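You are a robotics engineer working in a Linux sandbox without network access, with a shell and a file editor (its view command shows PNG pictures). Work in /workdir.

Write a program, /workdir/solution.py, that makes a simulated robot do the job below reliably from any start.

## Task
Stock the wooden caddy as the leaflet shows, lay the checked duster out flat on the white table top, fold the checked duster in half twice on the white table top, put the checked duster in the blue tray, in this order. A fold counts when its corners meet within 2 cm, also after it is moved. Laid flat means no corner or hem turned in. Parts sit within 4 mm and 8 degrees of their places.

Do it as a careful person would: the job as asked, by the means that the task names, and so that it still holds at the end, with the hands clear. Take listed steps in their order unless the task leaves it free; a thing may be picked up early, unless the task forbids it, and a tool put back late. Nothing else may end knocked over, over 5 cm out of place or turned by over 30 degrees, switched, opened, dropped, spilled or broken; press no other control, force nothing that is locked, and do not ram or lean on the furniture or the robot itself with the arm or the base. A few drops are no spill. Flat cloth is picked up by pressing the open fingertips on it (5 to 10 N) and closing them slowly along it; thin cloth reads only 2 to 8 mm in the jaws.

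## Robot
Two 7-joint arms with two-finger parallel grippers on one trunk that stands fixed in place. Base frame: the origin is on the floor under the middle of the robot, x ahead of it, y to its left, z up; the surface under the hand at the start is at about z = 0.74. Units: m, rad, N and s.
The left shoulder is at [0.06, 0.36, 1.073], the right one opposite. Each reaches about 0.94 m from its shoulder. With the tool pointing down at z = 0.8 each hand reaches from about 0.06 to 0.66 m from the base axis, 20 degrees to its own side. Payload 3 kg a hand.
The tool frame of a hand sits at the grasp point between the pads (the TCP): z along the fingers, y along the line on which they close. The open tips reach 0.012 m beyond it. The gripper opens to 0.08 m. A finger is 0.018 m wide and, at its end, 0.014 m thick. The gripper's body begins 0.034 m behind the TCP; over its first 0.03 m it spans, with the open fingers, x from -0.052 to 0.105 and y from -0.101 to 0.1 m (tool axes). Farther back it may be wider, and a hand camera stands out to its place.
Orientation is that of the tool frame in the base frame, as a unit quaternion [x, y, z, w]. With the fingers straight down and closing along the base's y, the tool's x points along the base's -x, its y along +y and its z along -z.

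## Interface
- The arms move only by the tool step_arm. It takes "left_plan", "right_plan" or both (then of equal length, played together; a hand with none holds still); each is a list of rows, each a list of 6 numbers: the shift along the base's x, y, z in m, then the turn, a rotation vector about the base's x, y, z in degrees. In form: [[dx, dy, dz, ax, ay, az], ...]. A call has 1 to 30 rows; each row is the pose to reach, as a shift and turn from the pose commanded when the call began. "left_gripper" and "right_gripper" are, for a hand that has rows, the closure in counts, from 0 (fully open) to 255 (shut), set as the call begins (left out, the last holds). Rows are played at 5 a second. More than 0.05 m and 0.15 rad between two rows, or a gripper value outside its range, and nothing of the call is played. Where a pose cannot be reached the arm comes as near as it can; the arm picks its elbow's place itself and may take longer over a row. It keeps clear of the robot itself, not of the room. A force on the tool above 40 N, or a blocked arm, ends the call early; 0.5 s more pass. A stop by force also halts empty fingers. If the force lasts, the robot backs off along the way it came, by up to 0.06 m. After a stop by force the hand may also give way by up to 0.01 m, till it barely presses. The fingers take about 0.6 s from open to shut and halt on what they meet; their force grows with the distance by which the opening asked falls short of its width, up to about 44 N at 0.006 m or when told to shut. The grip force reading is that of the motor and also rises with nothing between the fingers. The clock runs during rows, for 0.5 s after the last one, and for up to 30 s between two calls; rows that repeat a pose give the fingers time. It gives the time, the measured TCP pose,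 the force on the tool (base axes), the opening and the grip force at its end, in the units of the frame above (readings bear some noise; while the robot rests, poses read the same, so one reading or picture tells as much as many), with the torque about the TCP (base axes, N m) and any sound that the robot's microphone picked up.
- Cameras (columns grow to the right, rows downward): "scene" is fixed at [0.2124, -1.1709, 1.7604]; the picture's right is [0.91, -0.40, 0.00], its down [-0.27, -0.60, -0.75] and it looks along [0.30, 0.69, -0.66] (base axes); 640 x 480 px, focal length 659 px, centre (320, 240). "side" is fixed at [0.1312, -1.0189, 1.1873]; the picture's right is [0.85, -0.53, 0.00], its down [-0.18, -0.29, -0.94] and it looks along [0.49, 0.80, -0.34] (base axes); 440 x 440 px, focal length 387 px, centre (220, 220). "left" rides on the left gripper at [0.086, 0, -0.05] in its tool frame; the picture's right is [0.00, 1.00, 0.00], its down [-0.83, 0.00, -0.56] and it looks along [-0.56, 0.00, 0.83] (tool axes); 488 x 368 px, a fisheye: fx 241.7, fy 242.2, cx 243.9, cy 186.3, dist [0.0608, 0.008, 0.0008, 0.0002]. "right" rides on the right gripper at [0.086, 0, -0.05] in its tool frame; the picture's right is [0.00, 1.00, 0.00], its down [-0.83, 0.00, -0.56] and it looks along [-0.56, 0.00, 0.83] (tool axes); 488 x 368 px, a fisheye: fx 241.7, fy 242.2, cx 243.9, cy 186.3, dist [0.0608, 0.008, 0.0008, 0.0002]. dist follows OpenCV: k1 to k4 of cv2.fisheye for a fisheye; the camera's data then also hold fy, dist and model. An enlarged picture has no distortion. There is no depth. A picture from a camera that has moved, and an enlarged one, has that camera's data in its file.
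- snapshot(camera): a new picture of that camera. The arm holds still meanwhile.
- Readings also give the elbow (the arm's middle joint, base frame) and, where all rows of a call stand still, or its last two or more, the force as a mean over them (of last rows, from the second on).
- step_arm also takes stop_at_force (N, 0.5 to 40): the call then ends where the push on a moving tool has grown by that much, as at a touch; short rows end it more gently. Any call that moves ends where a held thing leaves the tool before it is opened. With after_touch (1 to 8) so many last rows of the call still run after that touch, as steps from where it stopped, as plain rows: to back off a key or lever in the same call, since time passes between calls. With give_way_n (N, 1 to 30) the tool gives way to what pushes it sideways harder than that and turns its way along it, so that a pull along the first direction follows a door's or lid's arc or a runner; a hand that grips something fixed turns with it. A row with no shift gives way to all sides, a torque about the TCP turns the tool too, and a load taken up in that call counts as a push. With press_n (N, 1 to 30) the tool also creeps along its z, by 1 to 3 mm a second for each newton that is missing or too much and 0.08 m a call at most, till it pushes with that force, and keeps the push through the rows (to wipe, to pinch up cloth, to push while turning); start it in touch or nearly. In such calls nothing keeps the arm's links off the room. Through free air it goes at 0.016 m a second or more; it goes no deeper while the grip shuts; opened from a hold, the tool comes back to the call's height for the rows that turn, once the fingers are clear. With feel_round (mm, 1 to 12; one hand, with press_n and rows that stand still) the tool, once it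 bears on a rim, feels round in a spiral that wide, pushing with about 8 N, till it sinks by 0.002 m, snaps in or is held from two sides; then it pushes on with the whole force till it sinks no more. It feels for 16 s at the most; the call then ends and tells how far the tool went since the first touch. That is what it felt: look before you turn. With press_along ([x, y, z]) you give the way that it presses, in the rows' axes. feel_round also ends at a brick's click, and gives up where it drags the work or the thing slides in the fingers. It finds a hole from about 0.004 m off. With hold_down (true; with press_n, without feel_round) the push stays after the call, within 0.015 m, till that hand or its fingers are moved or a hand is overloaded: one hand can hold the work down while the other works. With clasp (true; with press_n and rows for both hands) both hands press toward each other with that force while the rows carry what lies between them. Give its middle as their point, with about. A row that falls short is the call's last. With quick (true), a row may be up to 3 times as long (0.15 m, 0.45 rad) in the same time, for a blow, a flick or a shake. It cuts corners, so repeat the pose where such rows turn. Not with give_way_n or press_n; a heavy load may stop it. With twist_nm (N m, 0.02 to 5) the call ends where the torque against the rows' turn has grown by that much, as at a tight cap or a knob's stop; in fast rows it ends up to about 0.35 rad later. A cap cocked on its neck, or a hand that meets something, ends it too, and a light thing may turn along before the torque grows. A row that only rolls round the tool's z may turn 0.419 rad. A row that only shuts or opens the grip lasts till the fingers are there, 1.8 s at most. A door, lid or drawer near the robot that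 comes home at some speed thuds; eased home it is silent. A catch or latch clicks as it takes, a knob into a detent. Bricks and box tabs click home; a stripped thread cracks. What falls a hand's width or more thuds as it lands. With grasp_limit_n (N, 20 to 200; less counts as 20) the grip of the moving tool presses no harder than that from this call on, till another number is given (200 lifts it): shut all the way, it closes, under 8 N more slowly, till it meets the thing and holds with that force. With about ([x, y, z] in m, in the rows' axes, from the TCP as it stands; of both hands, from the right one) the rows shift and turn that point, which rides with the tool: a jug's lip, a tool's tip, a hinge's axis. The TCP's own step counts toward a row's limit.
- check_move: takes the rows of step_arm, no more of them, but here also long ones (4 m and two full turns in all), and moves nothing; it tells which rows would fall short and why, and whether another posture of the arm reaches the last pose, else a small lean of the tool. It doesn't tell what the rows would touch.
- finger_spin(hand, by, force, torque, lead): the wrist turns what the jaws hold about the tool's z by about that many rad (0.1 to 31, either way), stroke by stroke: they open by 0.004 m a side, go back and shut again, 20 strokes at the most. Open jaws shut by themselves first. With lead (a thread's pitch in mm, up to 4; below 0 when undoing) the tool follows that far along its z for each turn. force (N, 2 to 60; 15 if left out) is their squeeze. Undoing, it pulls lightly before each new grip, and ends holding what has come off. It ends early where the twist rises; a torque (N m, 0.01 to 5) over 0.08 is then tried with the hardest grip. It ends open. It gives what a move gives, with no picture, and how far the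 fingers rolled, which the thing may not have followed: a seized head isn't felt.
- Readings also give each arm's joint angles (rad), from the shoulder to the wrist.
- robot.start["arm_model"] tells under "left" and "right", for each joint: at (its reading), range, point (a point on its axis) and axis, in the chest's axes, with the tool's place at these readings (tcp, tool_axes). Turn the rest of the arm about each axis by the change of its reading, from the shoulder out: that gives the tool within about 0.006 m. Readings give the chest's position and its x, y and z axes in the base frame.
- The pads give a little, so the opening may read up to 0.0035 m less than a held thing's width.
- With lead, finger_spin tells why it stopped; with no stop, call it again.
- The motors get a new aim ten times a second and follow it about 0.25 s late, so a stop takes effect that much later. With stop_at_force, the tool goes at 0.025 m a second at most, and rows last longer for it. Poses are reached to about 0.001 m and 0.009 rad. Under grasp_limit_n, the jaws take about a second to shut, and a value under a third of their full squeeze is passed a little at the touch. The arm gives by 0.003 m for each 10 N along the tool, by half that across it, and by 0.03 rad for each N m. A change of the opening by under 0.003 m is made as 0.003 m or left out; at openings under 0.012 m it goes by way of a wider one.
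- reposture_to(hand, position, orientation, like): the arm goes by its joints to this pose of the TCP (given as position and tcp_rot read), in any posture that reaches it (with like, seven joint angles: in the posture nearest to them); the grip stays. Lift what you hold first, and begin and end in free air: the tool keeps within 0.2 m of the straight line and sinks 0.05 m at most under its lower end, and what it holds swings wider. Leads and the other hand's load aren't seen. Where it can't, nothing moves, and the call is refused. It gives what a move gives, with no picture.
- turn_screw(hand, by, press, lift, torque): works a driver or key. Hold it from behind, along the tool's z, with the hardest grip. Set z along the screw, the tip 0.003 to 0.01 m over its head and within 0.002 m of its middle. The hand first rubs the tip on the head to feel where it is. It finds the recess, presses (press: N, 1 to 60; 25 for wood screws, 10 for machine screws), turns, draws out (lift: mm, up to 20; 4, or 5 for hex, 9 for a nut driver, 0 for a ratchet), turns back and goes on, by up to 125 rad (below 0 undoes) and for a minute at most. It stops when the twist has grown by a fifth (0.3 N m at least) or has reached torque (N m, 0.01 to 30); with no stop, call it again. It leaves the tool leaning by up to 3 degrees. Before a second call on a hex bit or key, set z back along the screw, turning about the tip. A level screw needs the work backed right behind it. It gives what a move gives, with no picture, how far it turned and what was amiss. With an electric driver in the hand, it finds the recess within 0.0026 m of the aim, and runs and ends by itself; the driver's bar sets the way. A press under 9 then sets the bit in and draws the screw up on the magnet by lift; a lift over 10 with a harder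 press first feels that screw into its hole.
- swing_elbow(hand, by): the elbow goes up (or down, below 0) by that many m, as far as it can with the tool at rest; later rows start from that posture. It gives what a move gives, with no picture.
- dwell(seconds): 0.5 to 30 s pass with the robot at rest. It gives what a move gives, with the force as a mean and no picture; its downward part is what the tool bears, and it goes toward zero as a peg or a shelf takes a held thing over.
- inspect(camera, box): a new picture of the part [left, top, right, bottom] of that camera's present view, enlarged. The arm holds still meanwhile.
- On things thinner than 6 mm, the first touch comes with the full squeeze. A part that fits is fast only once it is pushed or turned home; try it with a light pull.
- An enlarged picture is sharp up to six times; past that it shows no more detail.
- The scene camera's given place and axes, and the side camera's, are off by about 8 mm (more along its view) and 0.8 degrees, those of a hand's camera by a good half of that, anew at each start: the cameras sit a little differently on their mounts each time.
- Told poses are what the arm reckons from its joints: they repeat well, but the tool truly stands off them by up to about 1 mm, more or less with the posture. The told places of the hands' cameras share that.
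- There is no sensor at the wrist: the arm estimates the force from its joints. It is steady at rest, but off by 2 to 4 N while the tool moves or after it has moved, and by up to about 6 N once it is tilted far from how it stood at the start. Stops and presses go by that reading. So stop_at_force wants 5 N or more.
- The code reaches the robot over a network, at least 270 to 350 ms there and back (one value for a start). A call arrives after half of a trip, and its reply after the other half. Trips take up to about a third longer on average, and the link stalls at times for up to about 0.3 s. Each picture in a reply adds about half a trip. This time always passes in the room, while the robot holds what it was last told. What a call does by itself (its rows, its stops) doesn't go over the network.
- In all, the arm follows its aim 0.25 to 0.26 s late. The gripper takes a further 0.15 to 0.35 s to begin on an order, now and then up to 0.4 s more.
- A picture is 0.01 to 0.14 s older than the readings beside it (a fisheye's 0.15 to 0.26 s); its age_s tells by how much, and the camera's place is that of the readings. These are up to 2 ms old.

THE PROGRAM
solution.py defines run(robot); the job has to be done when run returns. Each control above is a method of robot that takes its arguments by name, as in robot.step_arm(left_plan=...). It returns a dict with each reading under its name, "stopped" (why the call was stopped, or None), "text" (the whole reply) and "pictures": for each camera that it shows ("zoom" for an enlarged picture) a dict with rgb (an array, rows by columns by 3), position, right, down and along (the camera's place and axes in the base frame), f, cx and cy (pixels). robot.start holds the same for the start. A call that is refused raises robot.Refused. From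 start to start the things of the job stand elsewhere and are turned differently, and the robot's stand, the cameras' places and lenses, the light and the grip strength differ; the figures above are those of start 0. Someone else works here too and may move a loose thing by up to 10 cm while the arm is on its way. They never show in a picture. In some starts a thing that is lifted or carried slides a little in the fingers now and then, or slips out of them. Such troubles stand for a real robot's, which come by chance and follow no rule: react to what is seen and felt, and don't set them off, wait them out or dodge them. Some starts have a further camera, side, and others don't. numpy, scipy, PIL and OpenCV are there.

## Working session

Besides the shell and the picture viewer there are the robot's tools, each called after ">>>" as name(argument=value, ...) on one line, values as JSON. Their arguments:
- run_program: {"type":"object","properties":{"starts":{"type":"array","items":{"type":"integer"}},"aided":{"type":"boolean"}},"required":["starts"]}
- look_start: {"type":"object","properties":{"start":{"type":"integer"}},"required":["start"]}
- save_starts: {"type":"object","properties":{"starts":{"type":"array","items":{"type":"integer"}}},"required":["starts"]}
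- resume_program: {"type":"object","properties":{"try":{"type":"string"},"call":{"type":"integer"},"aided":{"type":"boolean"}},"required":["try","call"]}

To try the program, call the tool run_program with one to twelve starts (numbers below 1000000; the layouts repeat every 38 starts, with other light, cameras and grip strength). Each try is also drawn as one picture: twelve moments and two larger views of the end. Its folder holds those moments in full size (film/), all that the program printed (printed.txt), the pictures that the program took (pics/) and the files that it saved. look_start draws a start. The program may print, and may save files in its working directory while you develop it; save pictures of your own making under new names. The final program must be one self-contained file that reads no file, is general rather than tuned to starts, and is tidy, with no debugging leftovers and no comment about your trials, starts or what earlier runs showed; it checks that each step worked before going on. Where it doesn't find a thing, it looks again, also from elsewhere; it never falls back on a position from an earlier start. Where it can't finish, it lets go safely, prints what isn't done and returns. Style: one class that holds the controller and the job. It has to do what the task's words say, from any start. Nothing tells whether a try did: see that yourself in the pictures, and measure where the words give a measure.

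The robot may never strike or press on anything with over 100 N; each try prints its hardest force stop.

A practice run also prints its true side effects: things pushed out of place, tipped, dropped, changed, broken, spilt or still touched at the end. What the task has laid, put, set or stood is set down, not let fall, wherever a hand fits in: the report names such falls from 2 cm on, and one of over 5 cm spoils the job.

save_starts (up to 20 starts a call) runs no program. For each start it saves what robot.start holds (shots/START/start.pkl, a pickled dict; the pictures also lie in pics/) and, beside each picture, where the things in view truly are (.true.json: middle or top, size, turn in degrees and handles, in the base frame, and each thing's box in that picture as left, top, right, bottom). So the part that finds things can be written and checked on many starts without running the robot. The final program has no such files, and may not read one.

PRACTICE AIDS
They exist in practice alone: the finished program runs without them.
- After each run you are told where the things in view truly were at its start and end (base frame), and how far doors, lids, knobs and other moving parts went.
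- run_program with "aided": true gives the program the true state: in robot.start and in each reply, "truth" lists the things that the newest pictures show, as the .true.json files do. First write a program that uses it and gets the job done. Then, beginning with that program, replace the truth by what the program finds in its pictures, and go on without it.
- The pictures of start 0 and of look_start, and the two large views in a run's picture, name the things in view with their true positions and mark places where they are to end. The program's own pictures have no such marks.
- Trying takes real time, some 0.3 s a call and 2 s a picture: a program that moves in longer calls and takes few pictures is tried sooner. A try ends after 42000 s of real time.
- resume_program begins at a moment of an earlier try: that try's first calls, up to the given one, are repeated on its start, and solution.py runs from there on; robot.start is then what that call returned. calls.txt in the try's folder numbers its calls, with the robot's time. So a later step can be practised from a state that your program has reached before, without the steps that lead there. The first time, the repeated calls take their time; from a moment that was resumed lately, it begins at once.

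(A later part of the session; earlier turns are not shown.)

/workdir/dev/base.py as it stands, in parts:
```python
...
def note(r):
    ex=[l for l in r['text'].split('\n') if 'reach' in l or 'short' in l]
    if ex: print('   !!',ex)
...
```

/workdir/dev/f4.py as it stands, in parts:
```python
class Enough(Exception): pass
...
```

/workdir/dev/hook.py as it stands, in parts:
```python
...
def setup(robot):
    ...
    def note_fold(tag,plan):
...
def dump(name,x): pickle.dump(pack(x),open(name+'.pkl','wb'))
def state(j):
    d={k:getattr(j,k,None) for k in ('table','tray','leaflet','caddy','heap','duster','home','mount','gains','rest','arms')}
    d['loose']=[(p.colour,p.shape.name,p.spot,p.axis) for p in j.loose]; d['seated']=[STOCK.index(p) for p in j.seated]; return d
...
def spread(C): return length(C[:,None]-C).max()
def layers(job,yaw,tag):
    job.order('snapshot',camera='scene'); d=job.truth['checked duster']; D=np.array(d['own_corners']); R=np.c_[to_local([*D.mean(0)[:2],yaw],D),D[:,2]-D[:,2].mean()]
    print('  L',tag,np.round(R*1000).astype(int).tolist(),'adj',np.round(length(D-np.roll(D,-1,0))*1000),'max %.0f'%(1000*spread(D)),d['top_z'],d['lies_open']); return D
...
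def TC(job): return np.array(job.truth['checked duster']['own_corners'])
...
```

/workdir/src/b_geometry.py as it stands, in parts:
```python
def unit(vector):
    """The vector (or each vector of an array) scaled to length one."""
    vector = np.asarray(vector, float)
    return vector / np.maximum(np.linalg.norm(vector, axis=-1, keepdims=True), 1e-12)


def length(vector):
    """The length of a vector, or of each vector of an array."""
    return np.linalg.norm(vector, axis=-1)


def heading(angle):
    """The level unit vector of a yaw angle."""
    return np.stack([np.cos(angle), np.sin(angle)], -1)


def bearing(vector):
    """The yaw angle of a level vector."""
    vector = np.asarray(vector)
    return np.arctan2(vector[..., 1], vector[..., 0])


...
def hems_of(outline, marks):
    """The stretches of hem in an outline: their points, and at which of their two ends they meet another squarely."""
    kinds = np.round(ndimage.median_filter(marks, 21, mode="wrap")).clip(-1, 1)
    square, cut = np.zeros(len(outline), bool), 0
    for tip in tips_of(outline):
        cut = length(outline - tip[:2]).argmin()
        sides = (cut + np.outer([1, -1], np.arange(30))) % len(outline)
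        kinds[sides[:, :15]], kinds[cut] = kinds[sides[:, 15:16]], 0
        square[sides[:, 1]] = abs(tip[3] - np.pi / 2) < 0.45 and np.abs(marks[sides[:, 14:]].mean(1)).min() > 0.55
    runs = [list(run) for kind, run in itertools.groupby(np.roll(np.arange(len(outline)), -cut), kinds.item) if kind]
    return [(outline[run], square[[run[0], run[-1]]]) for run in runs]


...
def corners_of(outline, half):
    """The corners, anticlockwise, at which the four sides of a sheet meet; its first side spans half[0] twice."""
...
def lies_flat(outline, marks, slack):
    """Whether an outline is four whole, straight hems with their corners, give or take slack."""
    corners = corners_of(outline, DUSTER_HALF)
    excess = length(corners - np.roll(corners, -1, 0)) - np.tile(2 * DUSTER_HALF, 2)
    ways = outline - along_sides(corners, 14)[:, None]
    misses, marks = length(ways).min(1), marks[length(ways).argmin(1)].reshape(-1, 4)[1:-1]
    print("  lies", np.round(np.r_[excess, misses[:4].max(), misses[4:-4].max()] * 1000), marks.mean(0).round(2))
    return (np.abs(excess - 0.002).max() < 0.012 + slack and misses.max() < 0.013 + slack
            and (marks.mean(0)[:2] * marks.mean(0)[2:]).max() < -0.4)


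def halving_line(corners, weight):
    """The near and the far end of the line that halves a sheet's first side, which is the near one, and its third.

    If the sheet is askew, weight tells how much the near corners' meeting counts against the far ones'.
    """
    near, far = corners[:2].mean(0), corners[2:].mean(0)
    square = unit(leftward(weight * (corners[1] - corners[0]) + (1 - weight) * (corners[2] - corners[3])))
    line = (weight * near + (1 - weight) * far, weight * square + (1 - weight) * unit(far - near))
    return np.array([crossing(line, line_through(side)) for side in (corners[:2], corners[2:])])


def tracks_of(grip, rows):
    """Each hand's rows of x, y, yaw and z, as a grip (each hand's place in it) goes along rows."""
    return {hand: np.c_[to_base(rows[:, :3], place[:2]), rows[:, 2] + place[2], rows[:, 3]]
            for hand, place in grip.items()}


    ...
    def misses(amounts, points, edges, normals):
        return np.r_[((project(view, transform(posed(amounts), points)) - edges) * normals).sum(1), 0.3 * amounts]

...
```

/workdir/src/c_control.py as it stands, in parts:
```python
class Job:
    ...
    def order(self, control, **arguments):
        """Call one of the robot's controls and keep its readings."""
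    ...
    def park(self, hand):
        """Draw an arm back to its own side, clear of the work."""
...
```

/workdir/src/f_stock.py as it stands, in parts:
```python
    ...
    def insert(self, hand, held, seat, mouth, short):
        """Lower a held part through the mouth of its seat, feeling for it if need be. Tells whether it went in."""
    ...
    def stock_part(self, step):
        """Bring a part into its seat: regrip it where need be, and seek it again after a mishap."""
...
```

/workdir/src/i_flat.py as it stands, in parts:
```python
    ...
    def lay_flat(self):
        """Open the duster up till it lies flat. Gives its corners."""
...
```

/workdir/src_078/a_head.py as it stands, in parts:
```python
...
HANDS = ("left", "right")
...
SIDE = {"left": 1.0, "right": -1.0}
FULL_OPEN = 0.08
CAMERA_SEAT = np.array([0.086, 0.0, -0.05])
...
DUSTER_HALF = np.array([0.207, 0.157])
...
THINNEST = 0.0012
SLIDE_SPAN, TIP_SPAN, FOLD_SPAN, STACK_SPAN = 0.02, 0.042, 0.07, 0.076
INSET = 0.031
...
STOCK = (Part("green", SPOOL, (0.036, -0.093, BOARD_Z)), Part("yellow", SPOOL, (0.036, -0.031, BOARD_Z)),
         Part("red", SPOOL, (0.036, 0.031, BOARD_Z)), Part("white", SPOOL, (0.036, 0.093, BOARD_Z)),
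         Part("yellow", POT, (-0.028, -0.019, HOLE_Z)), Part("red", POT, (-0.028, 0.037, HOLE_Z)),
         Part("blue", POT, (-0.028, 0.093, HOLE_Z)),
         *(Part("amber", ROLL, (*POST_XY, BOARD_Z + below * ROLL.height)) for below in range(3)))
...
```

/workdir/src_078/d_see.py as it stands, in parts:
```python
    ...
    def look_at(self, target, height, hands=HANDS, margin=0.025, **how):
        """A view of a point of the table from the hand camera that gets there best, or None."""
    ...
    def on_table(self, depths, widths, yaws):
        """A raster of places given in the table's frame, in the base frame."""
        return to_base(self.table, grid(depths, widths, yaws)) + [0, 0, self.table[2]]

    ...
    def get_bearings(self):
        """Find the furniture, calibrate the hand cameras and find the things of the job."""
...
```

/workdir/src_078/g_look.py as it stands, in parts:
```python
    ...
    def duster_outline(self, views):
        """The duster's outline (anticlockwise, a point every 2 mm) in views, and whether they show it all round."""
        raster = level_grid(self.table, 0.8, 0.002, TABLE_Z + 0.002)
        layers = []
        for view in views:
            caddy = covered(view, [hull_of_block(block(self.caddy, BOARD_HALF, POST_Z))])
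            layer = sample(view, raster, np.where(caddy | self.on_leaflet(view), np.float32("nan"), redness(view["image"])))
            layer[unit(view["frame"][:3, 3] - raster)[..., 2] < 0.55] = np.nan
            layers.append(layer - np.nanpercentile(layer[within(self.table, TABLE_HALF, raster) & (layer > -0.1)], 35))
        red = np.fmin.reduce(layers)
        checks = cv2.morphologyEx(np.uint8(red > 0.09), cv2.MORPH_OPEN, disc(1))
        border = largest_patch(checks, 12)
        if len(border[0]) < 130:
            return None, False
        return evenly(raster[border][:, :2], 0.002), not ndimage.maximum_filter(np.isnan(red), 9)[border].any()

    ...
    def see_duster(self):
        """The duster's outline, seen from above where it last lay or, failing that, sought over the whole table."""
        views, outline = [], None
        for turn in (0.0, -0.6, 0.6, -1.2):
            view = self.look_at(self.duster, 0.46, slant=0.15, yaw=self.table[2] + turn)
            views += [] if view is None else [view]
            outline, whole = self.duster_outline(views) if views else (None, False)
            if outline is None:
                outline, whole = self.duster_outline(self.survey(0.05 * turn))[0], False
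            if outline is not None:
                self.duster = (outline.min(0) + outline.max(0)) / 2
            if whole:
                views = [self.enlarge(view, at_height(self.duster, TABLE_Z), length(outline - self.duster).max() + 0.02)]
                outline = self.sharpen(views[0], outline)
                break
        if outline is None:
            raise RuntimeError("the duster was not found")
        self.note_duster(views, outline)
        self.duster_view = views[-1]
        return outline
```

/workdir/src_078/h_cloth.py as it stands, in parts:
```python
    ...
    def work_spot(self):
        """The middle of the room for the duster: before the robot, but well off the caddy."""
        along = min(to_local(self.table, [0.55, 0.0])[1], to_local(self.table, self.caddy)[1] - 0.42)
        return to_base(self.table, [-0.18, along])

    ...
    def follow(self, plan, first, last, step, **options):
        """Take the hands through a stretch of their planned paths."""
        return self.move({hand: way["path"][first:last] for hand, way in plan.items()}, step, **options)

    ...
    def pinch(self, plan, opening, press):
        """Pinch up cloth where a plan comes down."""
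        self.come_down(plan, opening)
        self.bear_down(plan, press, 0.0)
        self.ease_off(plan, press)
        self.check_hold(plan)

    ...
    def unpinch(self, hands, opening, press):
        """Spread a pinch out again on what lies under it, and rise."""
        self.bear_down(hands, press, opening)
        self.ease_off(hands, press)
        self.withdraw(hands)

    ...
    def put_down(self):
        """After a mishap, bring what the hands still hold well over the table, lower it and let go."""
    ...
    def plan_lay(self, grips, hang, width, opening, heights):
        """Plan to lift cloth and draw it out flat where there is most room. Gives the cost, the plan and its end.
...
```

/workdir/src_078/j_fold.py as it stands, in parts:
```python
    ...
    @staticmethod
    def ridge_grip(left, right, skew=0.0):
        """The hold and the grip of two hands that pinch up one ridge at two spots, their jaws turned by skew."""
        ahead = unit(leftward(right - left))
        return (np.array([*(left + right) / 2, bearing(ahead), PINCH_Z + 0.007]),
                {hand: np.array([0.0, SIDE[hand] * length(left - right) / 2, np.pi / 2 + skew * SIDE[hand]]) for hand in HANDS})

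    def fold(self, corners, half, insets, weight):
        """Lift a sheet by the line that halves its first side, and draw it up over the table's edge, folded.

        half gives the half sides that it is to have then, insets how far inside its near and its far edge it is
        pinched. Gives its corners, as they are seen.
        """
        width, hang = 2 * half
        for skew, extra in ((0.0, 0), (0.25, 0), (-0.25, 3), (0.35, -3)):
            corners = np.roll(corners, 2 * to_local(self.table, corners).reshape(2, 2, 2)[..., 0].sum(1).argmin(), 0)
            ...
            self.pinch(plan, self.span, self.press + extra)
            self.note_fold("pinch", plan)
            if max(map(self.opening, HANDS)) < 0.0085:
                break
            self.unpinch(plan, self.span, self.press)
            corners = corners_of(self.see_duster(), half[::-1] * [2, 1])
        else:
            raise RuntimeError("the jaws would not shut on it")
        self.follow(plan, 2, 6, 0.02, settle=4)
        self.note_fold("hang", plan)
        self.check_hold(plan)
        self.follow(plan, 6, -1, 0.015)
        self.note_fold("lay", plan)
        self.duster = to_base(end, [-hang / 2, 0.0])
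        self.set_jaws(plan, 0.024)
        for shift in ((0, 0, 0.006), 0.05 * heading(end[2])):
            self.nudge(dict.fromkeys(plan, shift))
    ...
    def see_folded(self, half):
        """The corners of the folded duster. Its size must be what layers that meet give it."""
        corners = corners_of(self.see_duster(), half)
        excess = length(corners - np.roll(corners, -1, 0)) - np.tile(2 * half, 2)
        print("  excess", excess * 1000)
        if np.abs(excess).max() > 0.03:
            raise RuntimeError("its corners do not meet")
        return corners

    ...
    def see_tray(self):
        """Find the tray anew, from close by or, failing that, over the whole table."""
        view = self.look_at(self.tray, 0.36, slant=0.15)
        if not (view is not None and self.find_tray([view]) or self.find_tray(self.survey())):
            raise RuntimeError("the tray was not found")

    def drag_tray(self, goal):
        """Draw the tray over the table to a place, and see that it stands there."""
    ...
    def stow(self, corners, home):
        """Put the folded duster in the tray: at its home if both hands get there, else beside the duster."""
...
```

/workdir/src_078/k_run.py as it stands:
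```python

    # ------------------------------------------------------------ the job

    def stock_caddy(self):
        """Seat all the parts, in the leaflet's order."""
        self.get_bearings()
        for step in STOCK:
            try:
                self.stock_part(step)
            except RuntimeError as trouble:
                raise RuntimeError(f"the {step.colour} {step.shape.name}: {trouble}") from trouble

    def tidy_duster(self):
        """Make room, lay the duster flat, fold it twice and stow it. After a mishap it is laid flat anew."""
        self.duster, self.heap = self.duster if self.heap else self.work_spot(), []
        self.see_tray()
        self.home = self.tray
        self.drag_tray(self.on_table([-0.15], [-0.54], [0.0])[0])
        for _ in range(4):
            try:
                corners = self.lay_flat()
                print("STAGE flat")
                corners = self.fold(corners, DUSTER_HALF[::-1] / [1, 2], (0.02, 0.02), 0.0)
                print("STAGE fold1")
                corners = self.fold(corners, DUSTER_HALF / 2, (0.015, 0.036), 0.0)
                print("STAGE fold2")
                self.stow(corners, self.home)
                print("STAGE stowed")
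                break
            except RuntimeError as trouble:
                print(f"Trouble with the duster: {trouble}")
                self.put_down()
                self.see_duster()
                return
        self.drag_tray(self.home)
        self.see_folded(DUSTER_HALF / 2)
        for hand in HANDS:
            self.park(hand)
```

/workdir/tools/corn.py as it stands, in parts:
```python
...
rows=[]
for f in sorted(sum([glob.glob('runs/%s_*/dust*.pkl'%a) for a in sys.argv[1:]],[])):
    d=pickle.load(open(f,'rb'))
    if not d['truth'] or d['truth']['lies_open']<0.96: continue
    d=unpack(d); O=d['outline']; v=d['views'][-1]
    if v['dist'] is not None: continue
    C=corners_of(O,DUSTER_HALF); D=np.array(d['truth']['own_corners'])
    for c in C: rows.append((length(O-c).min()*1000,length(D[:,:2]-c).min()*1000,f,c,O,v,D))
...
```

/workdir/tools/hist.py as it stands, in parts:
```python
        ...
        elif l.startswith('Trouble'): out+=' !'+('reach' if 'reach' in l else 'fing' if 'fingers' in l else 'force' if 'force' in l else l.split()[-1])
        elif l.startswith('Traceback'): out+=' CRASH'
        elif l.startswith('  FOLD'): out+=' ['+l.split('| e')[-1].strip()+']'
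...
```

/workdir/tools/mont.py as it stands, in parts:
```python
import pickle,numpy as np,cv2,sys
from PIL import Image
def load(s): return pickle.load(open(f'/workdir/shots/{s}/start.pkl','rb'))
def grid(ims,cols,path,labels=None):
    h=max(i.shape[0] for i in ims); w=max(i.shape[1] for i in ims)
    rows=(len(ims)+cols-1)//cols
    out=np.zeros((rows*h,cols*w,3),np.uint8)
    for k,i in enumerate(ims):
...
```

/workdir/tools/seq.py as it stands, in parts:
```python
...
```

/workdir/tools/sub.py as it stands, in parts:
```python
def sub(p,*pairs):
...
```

View /workdir/view/a.png

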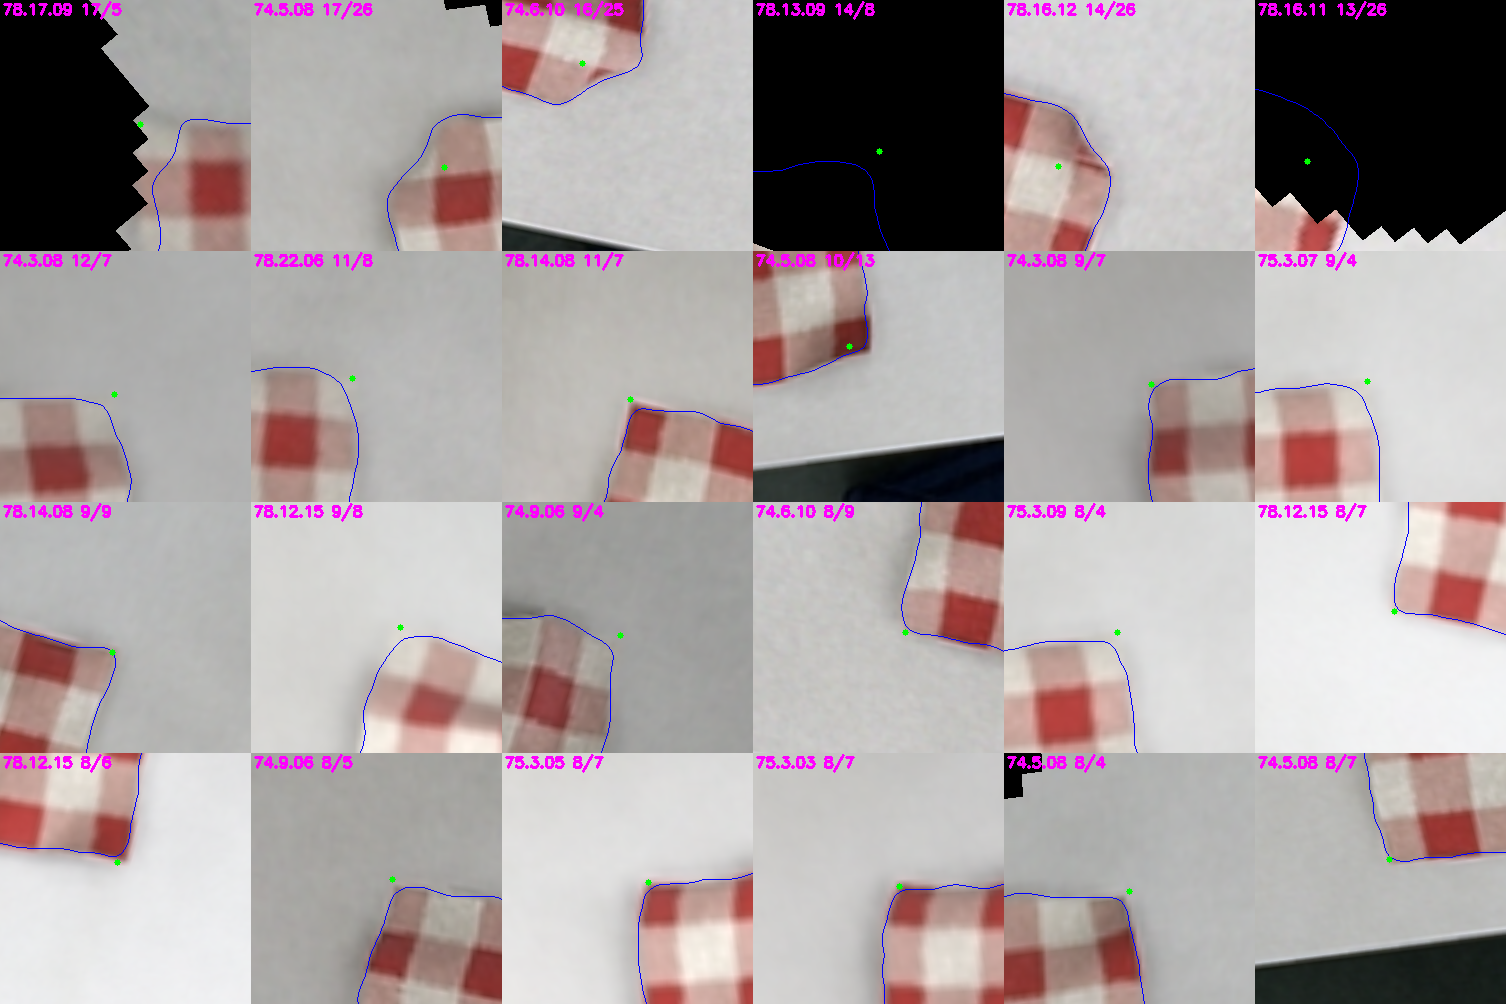

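```bash
cd /workdir && cat > tools/corn2.py <<'E'
from lib import *
rows=[]
for f in sorted(sum([glob.glob('runs/%s_*/dust*.pkl'%a) for a in sys.argv[1:]],[])):
    d=pickle.load(open(f,'rb'))
    if not d['truth'] or d['truth']['lies_open']<0.93: continue
    O=d['outline']; v=d['views'][-1]
    if v['dist'] is not None: continue
    C=corners_of(O,DUSTER_HALF); D=np.array(d['truth']['own_corners'])
    A=[np.degrees((bearing(np.roll(O,r,0)-O)-bearing(np.roll(O,-r,0)-O))%(2*np.pi)) for r in (7,9,11)]
    for c in C:
        if length(O-c).min()<0.02: rows.append((round(length(D[:,:2]-c).min()*1000),round(length(O-c).min()*1000),*[round(a[length(O-c)<0.03].min()) for a in A],f[6:-4].replace('_start','.').replace('/dust','.')))
rows.sort(key=lambda r:-r[3]); print(len(rows))
for r in rows:
    if r[3]>108 or r[0]>11: print(*r)
E
python3 tools/corn2.py 074 075 076 078
```

```text
105
7 19 136 140 137 78.22.15
26 13 138 134 130 78.16.11
26 14 133 131 130 78.16.12
18 14 126 126 120 74.4.07
8 11 133 126 120 78.22.06
20 14 130 125 124 74.4.07
26 17 125 125 128 74.5.08
4 9 124 123 119 74.9.06
4 20 126 123 114 78.13.06
7 12 125 122 119 74.3.08
6 20 119 120 117 78.13.14
6 7 119 119 115 74.6.09
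25 16 119 119 120 74.6.10
4 9 125 118 112 75.3.07
8 9 126 118 113 78.12.15
13 10 115 117 114 74.5.08
6 7 123 117 111 78.17.10
6 7 119 116 110 76.3.01
10 9 125 115 109 74.6.09
4 8 120 115 112 75.3.09
7 8 116 115 111 76.3.02
5 17 109 114 116 78.17.09
6 6 117 114 108 78.20.06
7 8 117 113 109 75.3.03
5 7 113 113 109 78.13.09
5 6 120 113 107 78.19.06
3 6 114 112 111 75.3.05
7 8 115 112 109 75.3.05
8 14 115 112 107 78.13.09
4 6 111 112 112 78.22.06
7 11 109 111 109 78.14.08
4 8 112 110 109 74.5.08
3 6 111 110 109 78.13.06
3 7 113 110 106 78.13.09
5 7 110 110 109 78.14.08
4 5 112 110 106 78.16.12
3 6 109 110 108 78.22.15
2 6 113 109 104 76.3.01
5 7 115 109 105 78.13.06
3 5 113 109 105 78.16.11
5 6 109 109 107 78.19.13
14 8 106 101 103 74.6.09
33 5 98 95 94 74.4.07
```

```bash
cd /workdir && cat tools/sub.py && python3 - <<'E'
import sys; sys.path.insert(0,'tools')
from sub import *
sub('src/b_geometry.py',"""    return (np.abs(excess - 0.002).max() < 0.012 + slack and misses.max() < 0.013 + slack
""","""    return (np.abs(excess - 0.002).max() < 0.012 + slack and misses.max() < 0.012 + slack / 4
""")
s=open('src/b_geometry.py').read(); a=s.index('def halving_line'); b=s.index('def tracks_of'); open('src/b_geometry.py','w').write(s[:a]+s[b:])
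sub('src/g_look.py',"""        for turn in (0.0, -0.6, 0.6, -1.2):
            view = self.look_at(self.duster, 0.46, slant=0.15, yaw=self.table[2] + turn)
""","""        for turn, beyond in ((0.0, 0.04), (0.0, 0.07), (-0.8, 0.04), (0.8, 0.0), (-1.4, 0.07)):
            yaw = self.table[2] + turn
            view = self.look_at(self.duster + beyond * heading(yaw), 0.47, slant=0.15 + 2 * beyond, yaw=yaw)
""")
sub('src/g_look.py',"""not ndimage.maximum_filter(np.isnan(red), 9)[border].any()""","""not ndimage.maximum_filter(np.isnan(layers[-1]), 11)[border].any()""")
sub('src/g_look.py',"and whether they show it all round.","and whether the last shows it whole.")
sub('src/a_head.py',"SLIDE_SPAN, TIP_SPAN, FOLD_SPAN, STACK_SPAN = 0.02, 0.042, 0.07, 0.076","SLIDE_SPAN, TIP_SPAN, FOLD_SPAN = 0.02, 0.042, 0.048")
s=open('src/j_fold.py').read(); a=s.index('    def fold('); b=s.index('        self.follow(plan, 2, 6, 0.02, settle=4)')
s=s[:a]+'''    def fold(self, corners, half, opening, insets):
        """Lift a sheet by the line that halves its first side, and draw it up over the table's edge, folded.

        half gives the half sides that it is to have then, insets how far inside its near and its far edge it is
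        pinched. A pinch that is too thick has crumpled it, and is made anew. Gives its corners, as they are seen.
        """
        width, hang = 2 * half
        for change in (0.0, 0.006, -0.005, 0.011):
            near, far = sorted(corners.reshape(2, 2, 2).mean(1), key=heading(self.table[2]).dot)
            spots = [near + (insets[0] + change / 3) * unit(far - near), far - (insets[1] + change) * unit(far - near)]
            grips = [(*self.ridge_grip(*spots[::way]), {"in": 0.0}) for way in (1, -1)]
            _, plan, end = self.plan_lay(grips, hang, width, opening, (hang, 0.012, 0.012))
            self.span = opening
            self.note_fold("start", plan)
            self.pinch(plan, opening, 8)
            self.note_fold("pinch", plan)
            if max(map(self.opening, HANDS)) < 0.0015 + 0.055 * opening + 0.15 * abs(change):
                break
            print("  crumpled", self.line)
            self.unpinch(plan, opening, 8)
            corners = corners_of(self.see_duster(), half[::-1] * [2, 1])
        else:
            raise RuntimeError("the jaws would not shut on it")
'''+s[b:]
s=s.replace('STACK_SPAN','FULL_OPEN').replace('''    def ridge_grip(left, right, skew=0.0):
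        """The hold and the grip of two hands that pinch up one ridge at two spots, their jaws turned by skew."""''','''    def ridge_grip(left, right):
        """The hold and the grip of two hands that pinch up one ridge at two spots."""''').replace("np.pi / 2 + skew * SIDE[hand]","np.pi / 2")
s=s.replace("if np.abs(excess).max() > 0.03:","if np.abs(excess - 0.003).max() > 0.013:")
open('src/j_fold.py','w').write(s)
open('src/k_run.py','w').write('''
    # ------------------------------------------------------------ the job

    def stock_caddy(self):
        """Seat all the parts, in the leaflet's order."""
        self.get_bearings()
        for step in STOCK:
            try:
                self.stock_part(step)
            except RuntimeError as trouble:
                raise RuntimeError(f"the {step.colour} {step.shape.name}: {trouble}") from trouble

    def put_duster_away(self, home):
        """Lay the duster flat, fold it twice and stow it. After a mishap it is laid flat anew."""
        for _ in range(6):
            corners = self.lay_flat()
            print("STAGE flat")
            try:
                corners = self.fold(corners, DUSTER_HALF[::-1] / [1, 2], FOLD_SPAN, (0.02, 0.02))
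                corners = self.fold(corners, DUSTER_HALF / 2, FULL_OPEN, (0.015, 0.034))
                self.stow(corners, home)
                print("STAGE stowed", spread(TC(self)) if self.truth else 0)
                return
            except RuntimeError as trouble:
                print(f"Trouble with the duster: {trouble}")
                self.put_down()
        raise RuntimeError("it would not stay folded")

    def tidy_duster(self):
        """Draw the tray aside to make room, put the duster away in it and draw it back."""
        self.duster, self.heap = self.duster if self.heap else self.work_spot(), []
        self.see_tray()
        home = self.home = self.tray
        self.drag_tray(self.on_table([-0.15], [-0.54], [0.0])[0])
        try:
            self.put_duster_away(home)
        finally:
            self.drag_tray(home)
        self.see_folded(DUSTER_HALF / 2)
        print("STAGE home", spread(TC(self)) if self.truth else 0)
''')
open('dev/f5.py','w').write('''class Enough(BaseException): pass
def run(robot):
    job=setup(robot); note=job.note_duster; job.rounds=20; job.press=8; job.line=''
    def counted(*a):
        note(*a)
        if job.ndust>=24: job.drag_tray=lambda g:None; raise Enough
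    job.note_duster=counted
    try:
        job.stock_caddy(); print('STAGE stocked',job.ncall); dump('stocked',state(job))
        job.tidy_duster()
        for h in HANDS: job.park(h)
    except Enough: pass
    except Exception: traceback.print_exc(file=sys.stdout)
    dump('state',state(job))
''')
sub('tools/hist.py',"        elif l.startswith('Traceback')","        elif l.startswith('  crumpled'): out+=' cr'\n        elif l.startswith('Traceback')")
E
tools/build.sh dev/hook.py dev/f5.py; grep -A3 -B3 'out of reach' runs/078_start14/log.txt | cut -c1-220 | head -12; python3 tools/spikes.py 'runs/078*' | cut -c1-250
```

```text
def sub(p,*pairs):
    p='/workdir/src/'+p if '/' not in p else p; s=open(p).read()
    for a,b in zip(pairs[::2],pairs[1::2]):
        assert s.count(a)==1,(p,a,s.count(a)); s=s.replace(a,b)
    open(p,'w').write(s)
def cut(f,a,b,new):
    s=open(f).read(); i=s.index(a); j=s.index(b,i) if b else len(s); open(f,'w').write(s[:i]+new+s[j:])
#213 398.4/434 step  l n13 p[0.3612, 0.1602, 1.1294] f[-0.9, -0.6, 0.4] w0.0041 r n13 p[0.2866, -0.1554, 1.1288] f[0.2, 0.0, -1.6] w0.0024  stop_at_force 
  taut 0.325
#214 401.3/445 step  l n30 p[0.362, 0.1608, 0.9329] f[-1.8, 0.1, -0.8] w0.0041 r n30 p[0.2875, -0.1547, 0.9379] f[-0.7, 0.4, -1.3] w0.0024  
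Trouble in laying the duster out: a pose was out of reach
#215 405.7/462 step  l n16 p[0.6042, 0.1025, 0.8397] f[-1.0, 0.4, 0.8] w0.0041 r n16 p[0.5307, -0.2124, 0.8457] f[-0.4, 0.0, -0.9] w0.0024  
  MOVED checked duster [0.577, -0.059, 0.781] [0.581, -0.055, 0.766] None None tilt None
#216 407.1/467 step  l n1 p[0.6041, 0.1027, 0.8396] f[-0.7, 0.6, 1.0] w0.0422  
l 2 0.4 8 []
l 2 0.45 12 []
l 2 0.5 52 []
l 2 0.6 152 []
r 1 0.5 6 []
r 1 0.6 10 []
r 2 0.4 14 []
r 2 0.45 37 [(73, '078s12#236', 0.7542)]
r 2 0.5 63 []
r 2 0.6 110 []
```

```bash
cd /workdir && python3 tools/seq.py 6 310 078_start16 2 3 4 5 6 7 078_start23 3 4 5 6 7 8 9 10 11 12 078_start12 3 4 5 6 7 10 11 12
```

```text
(no output)
```

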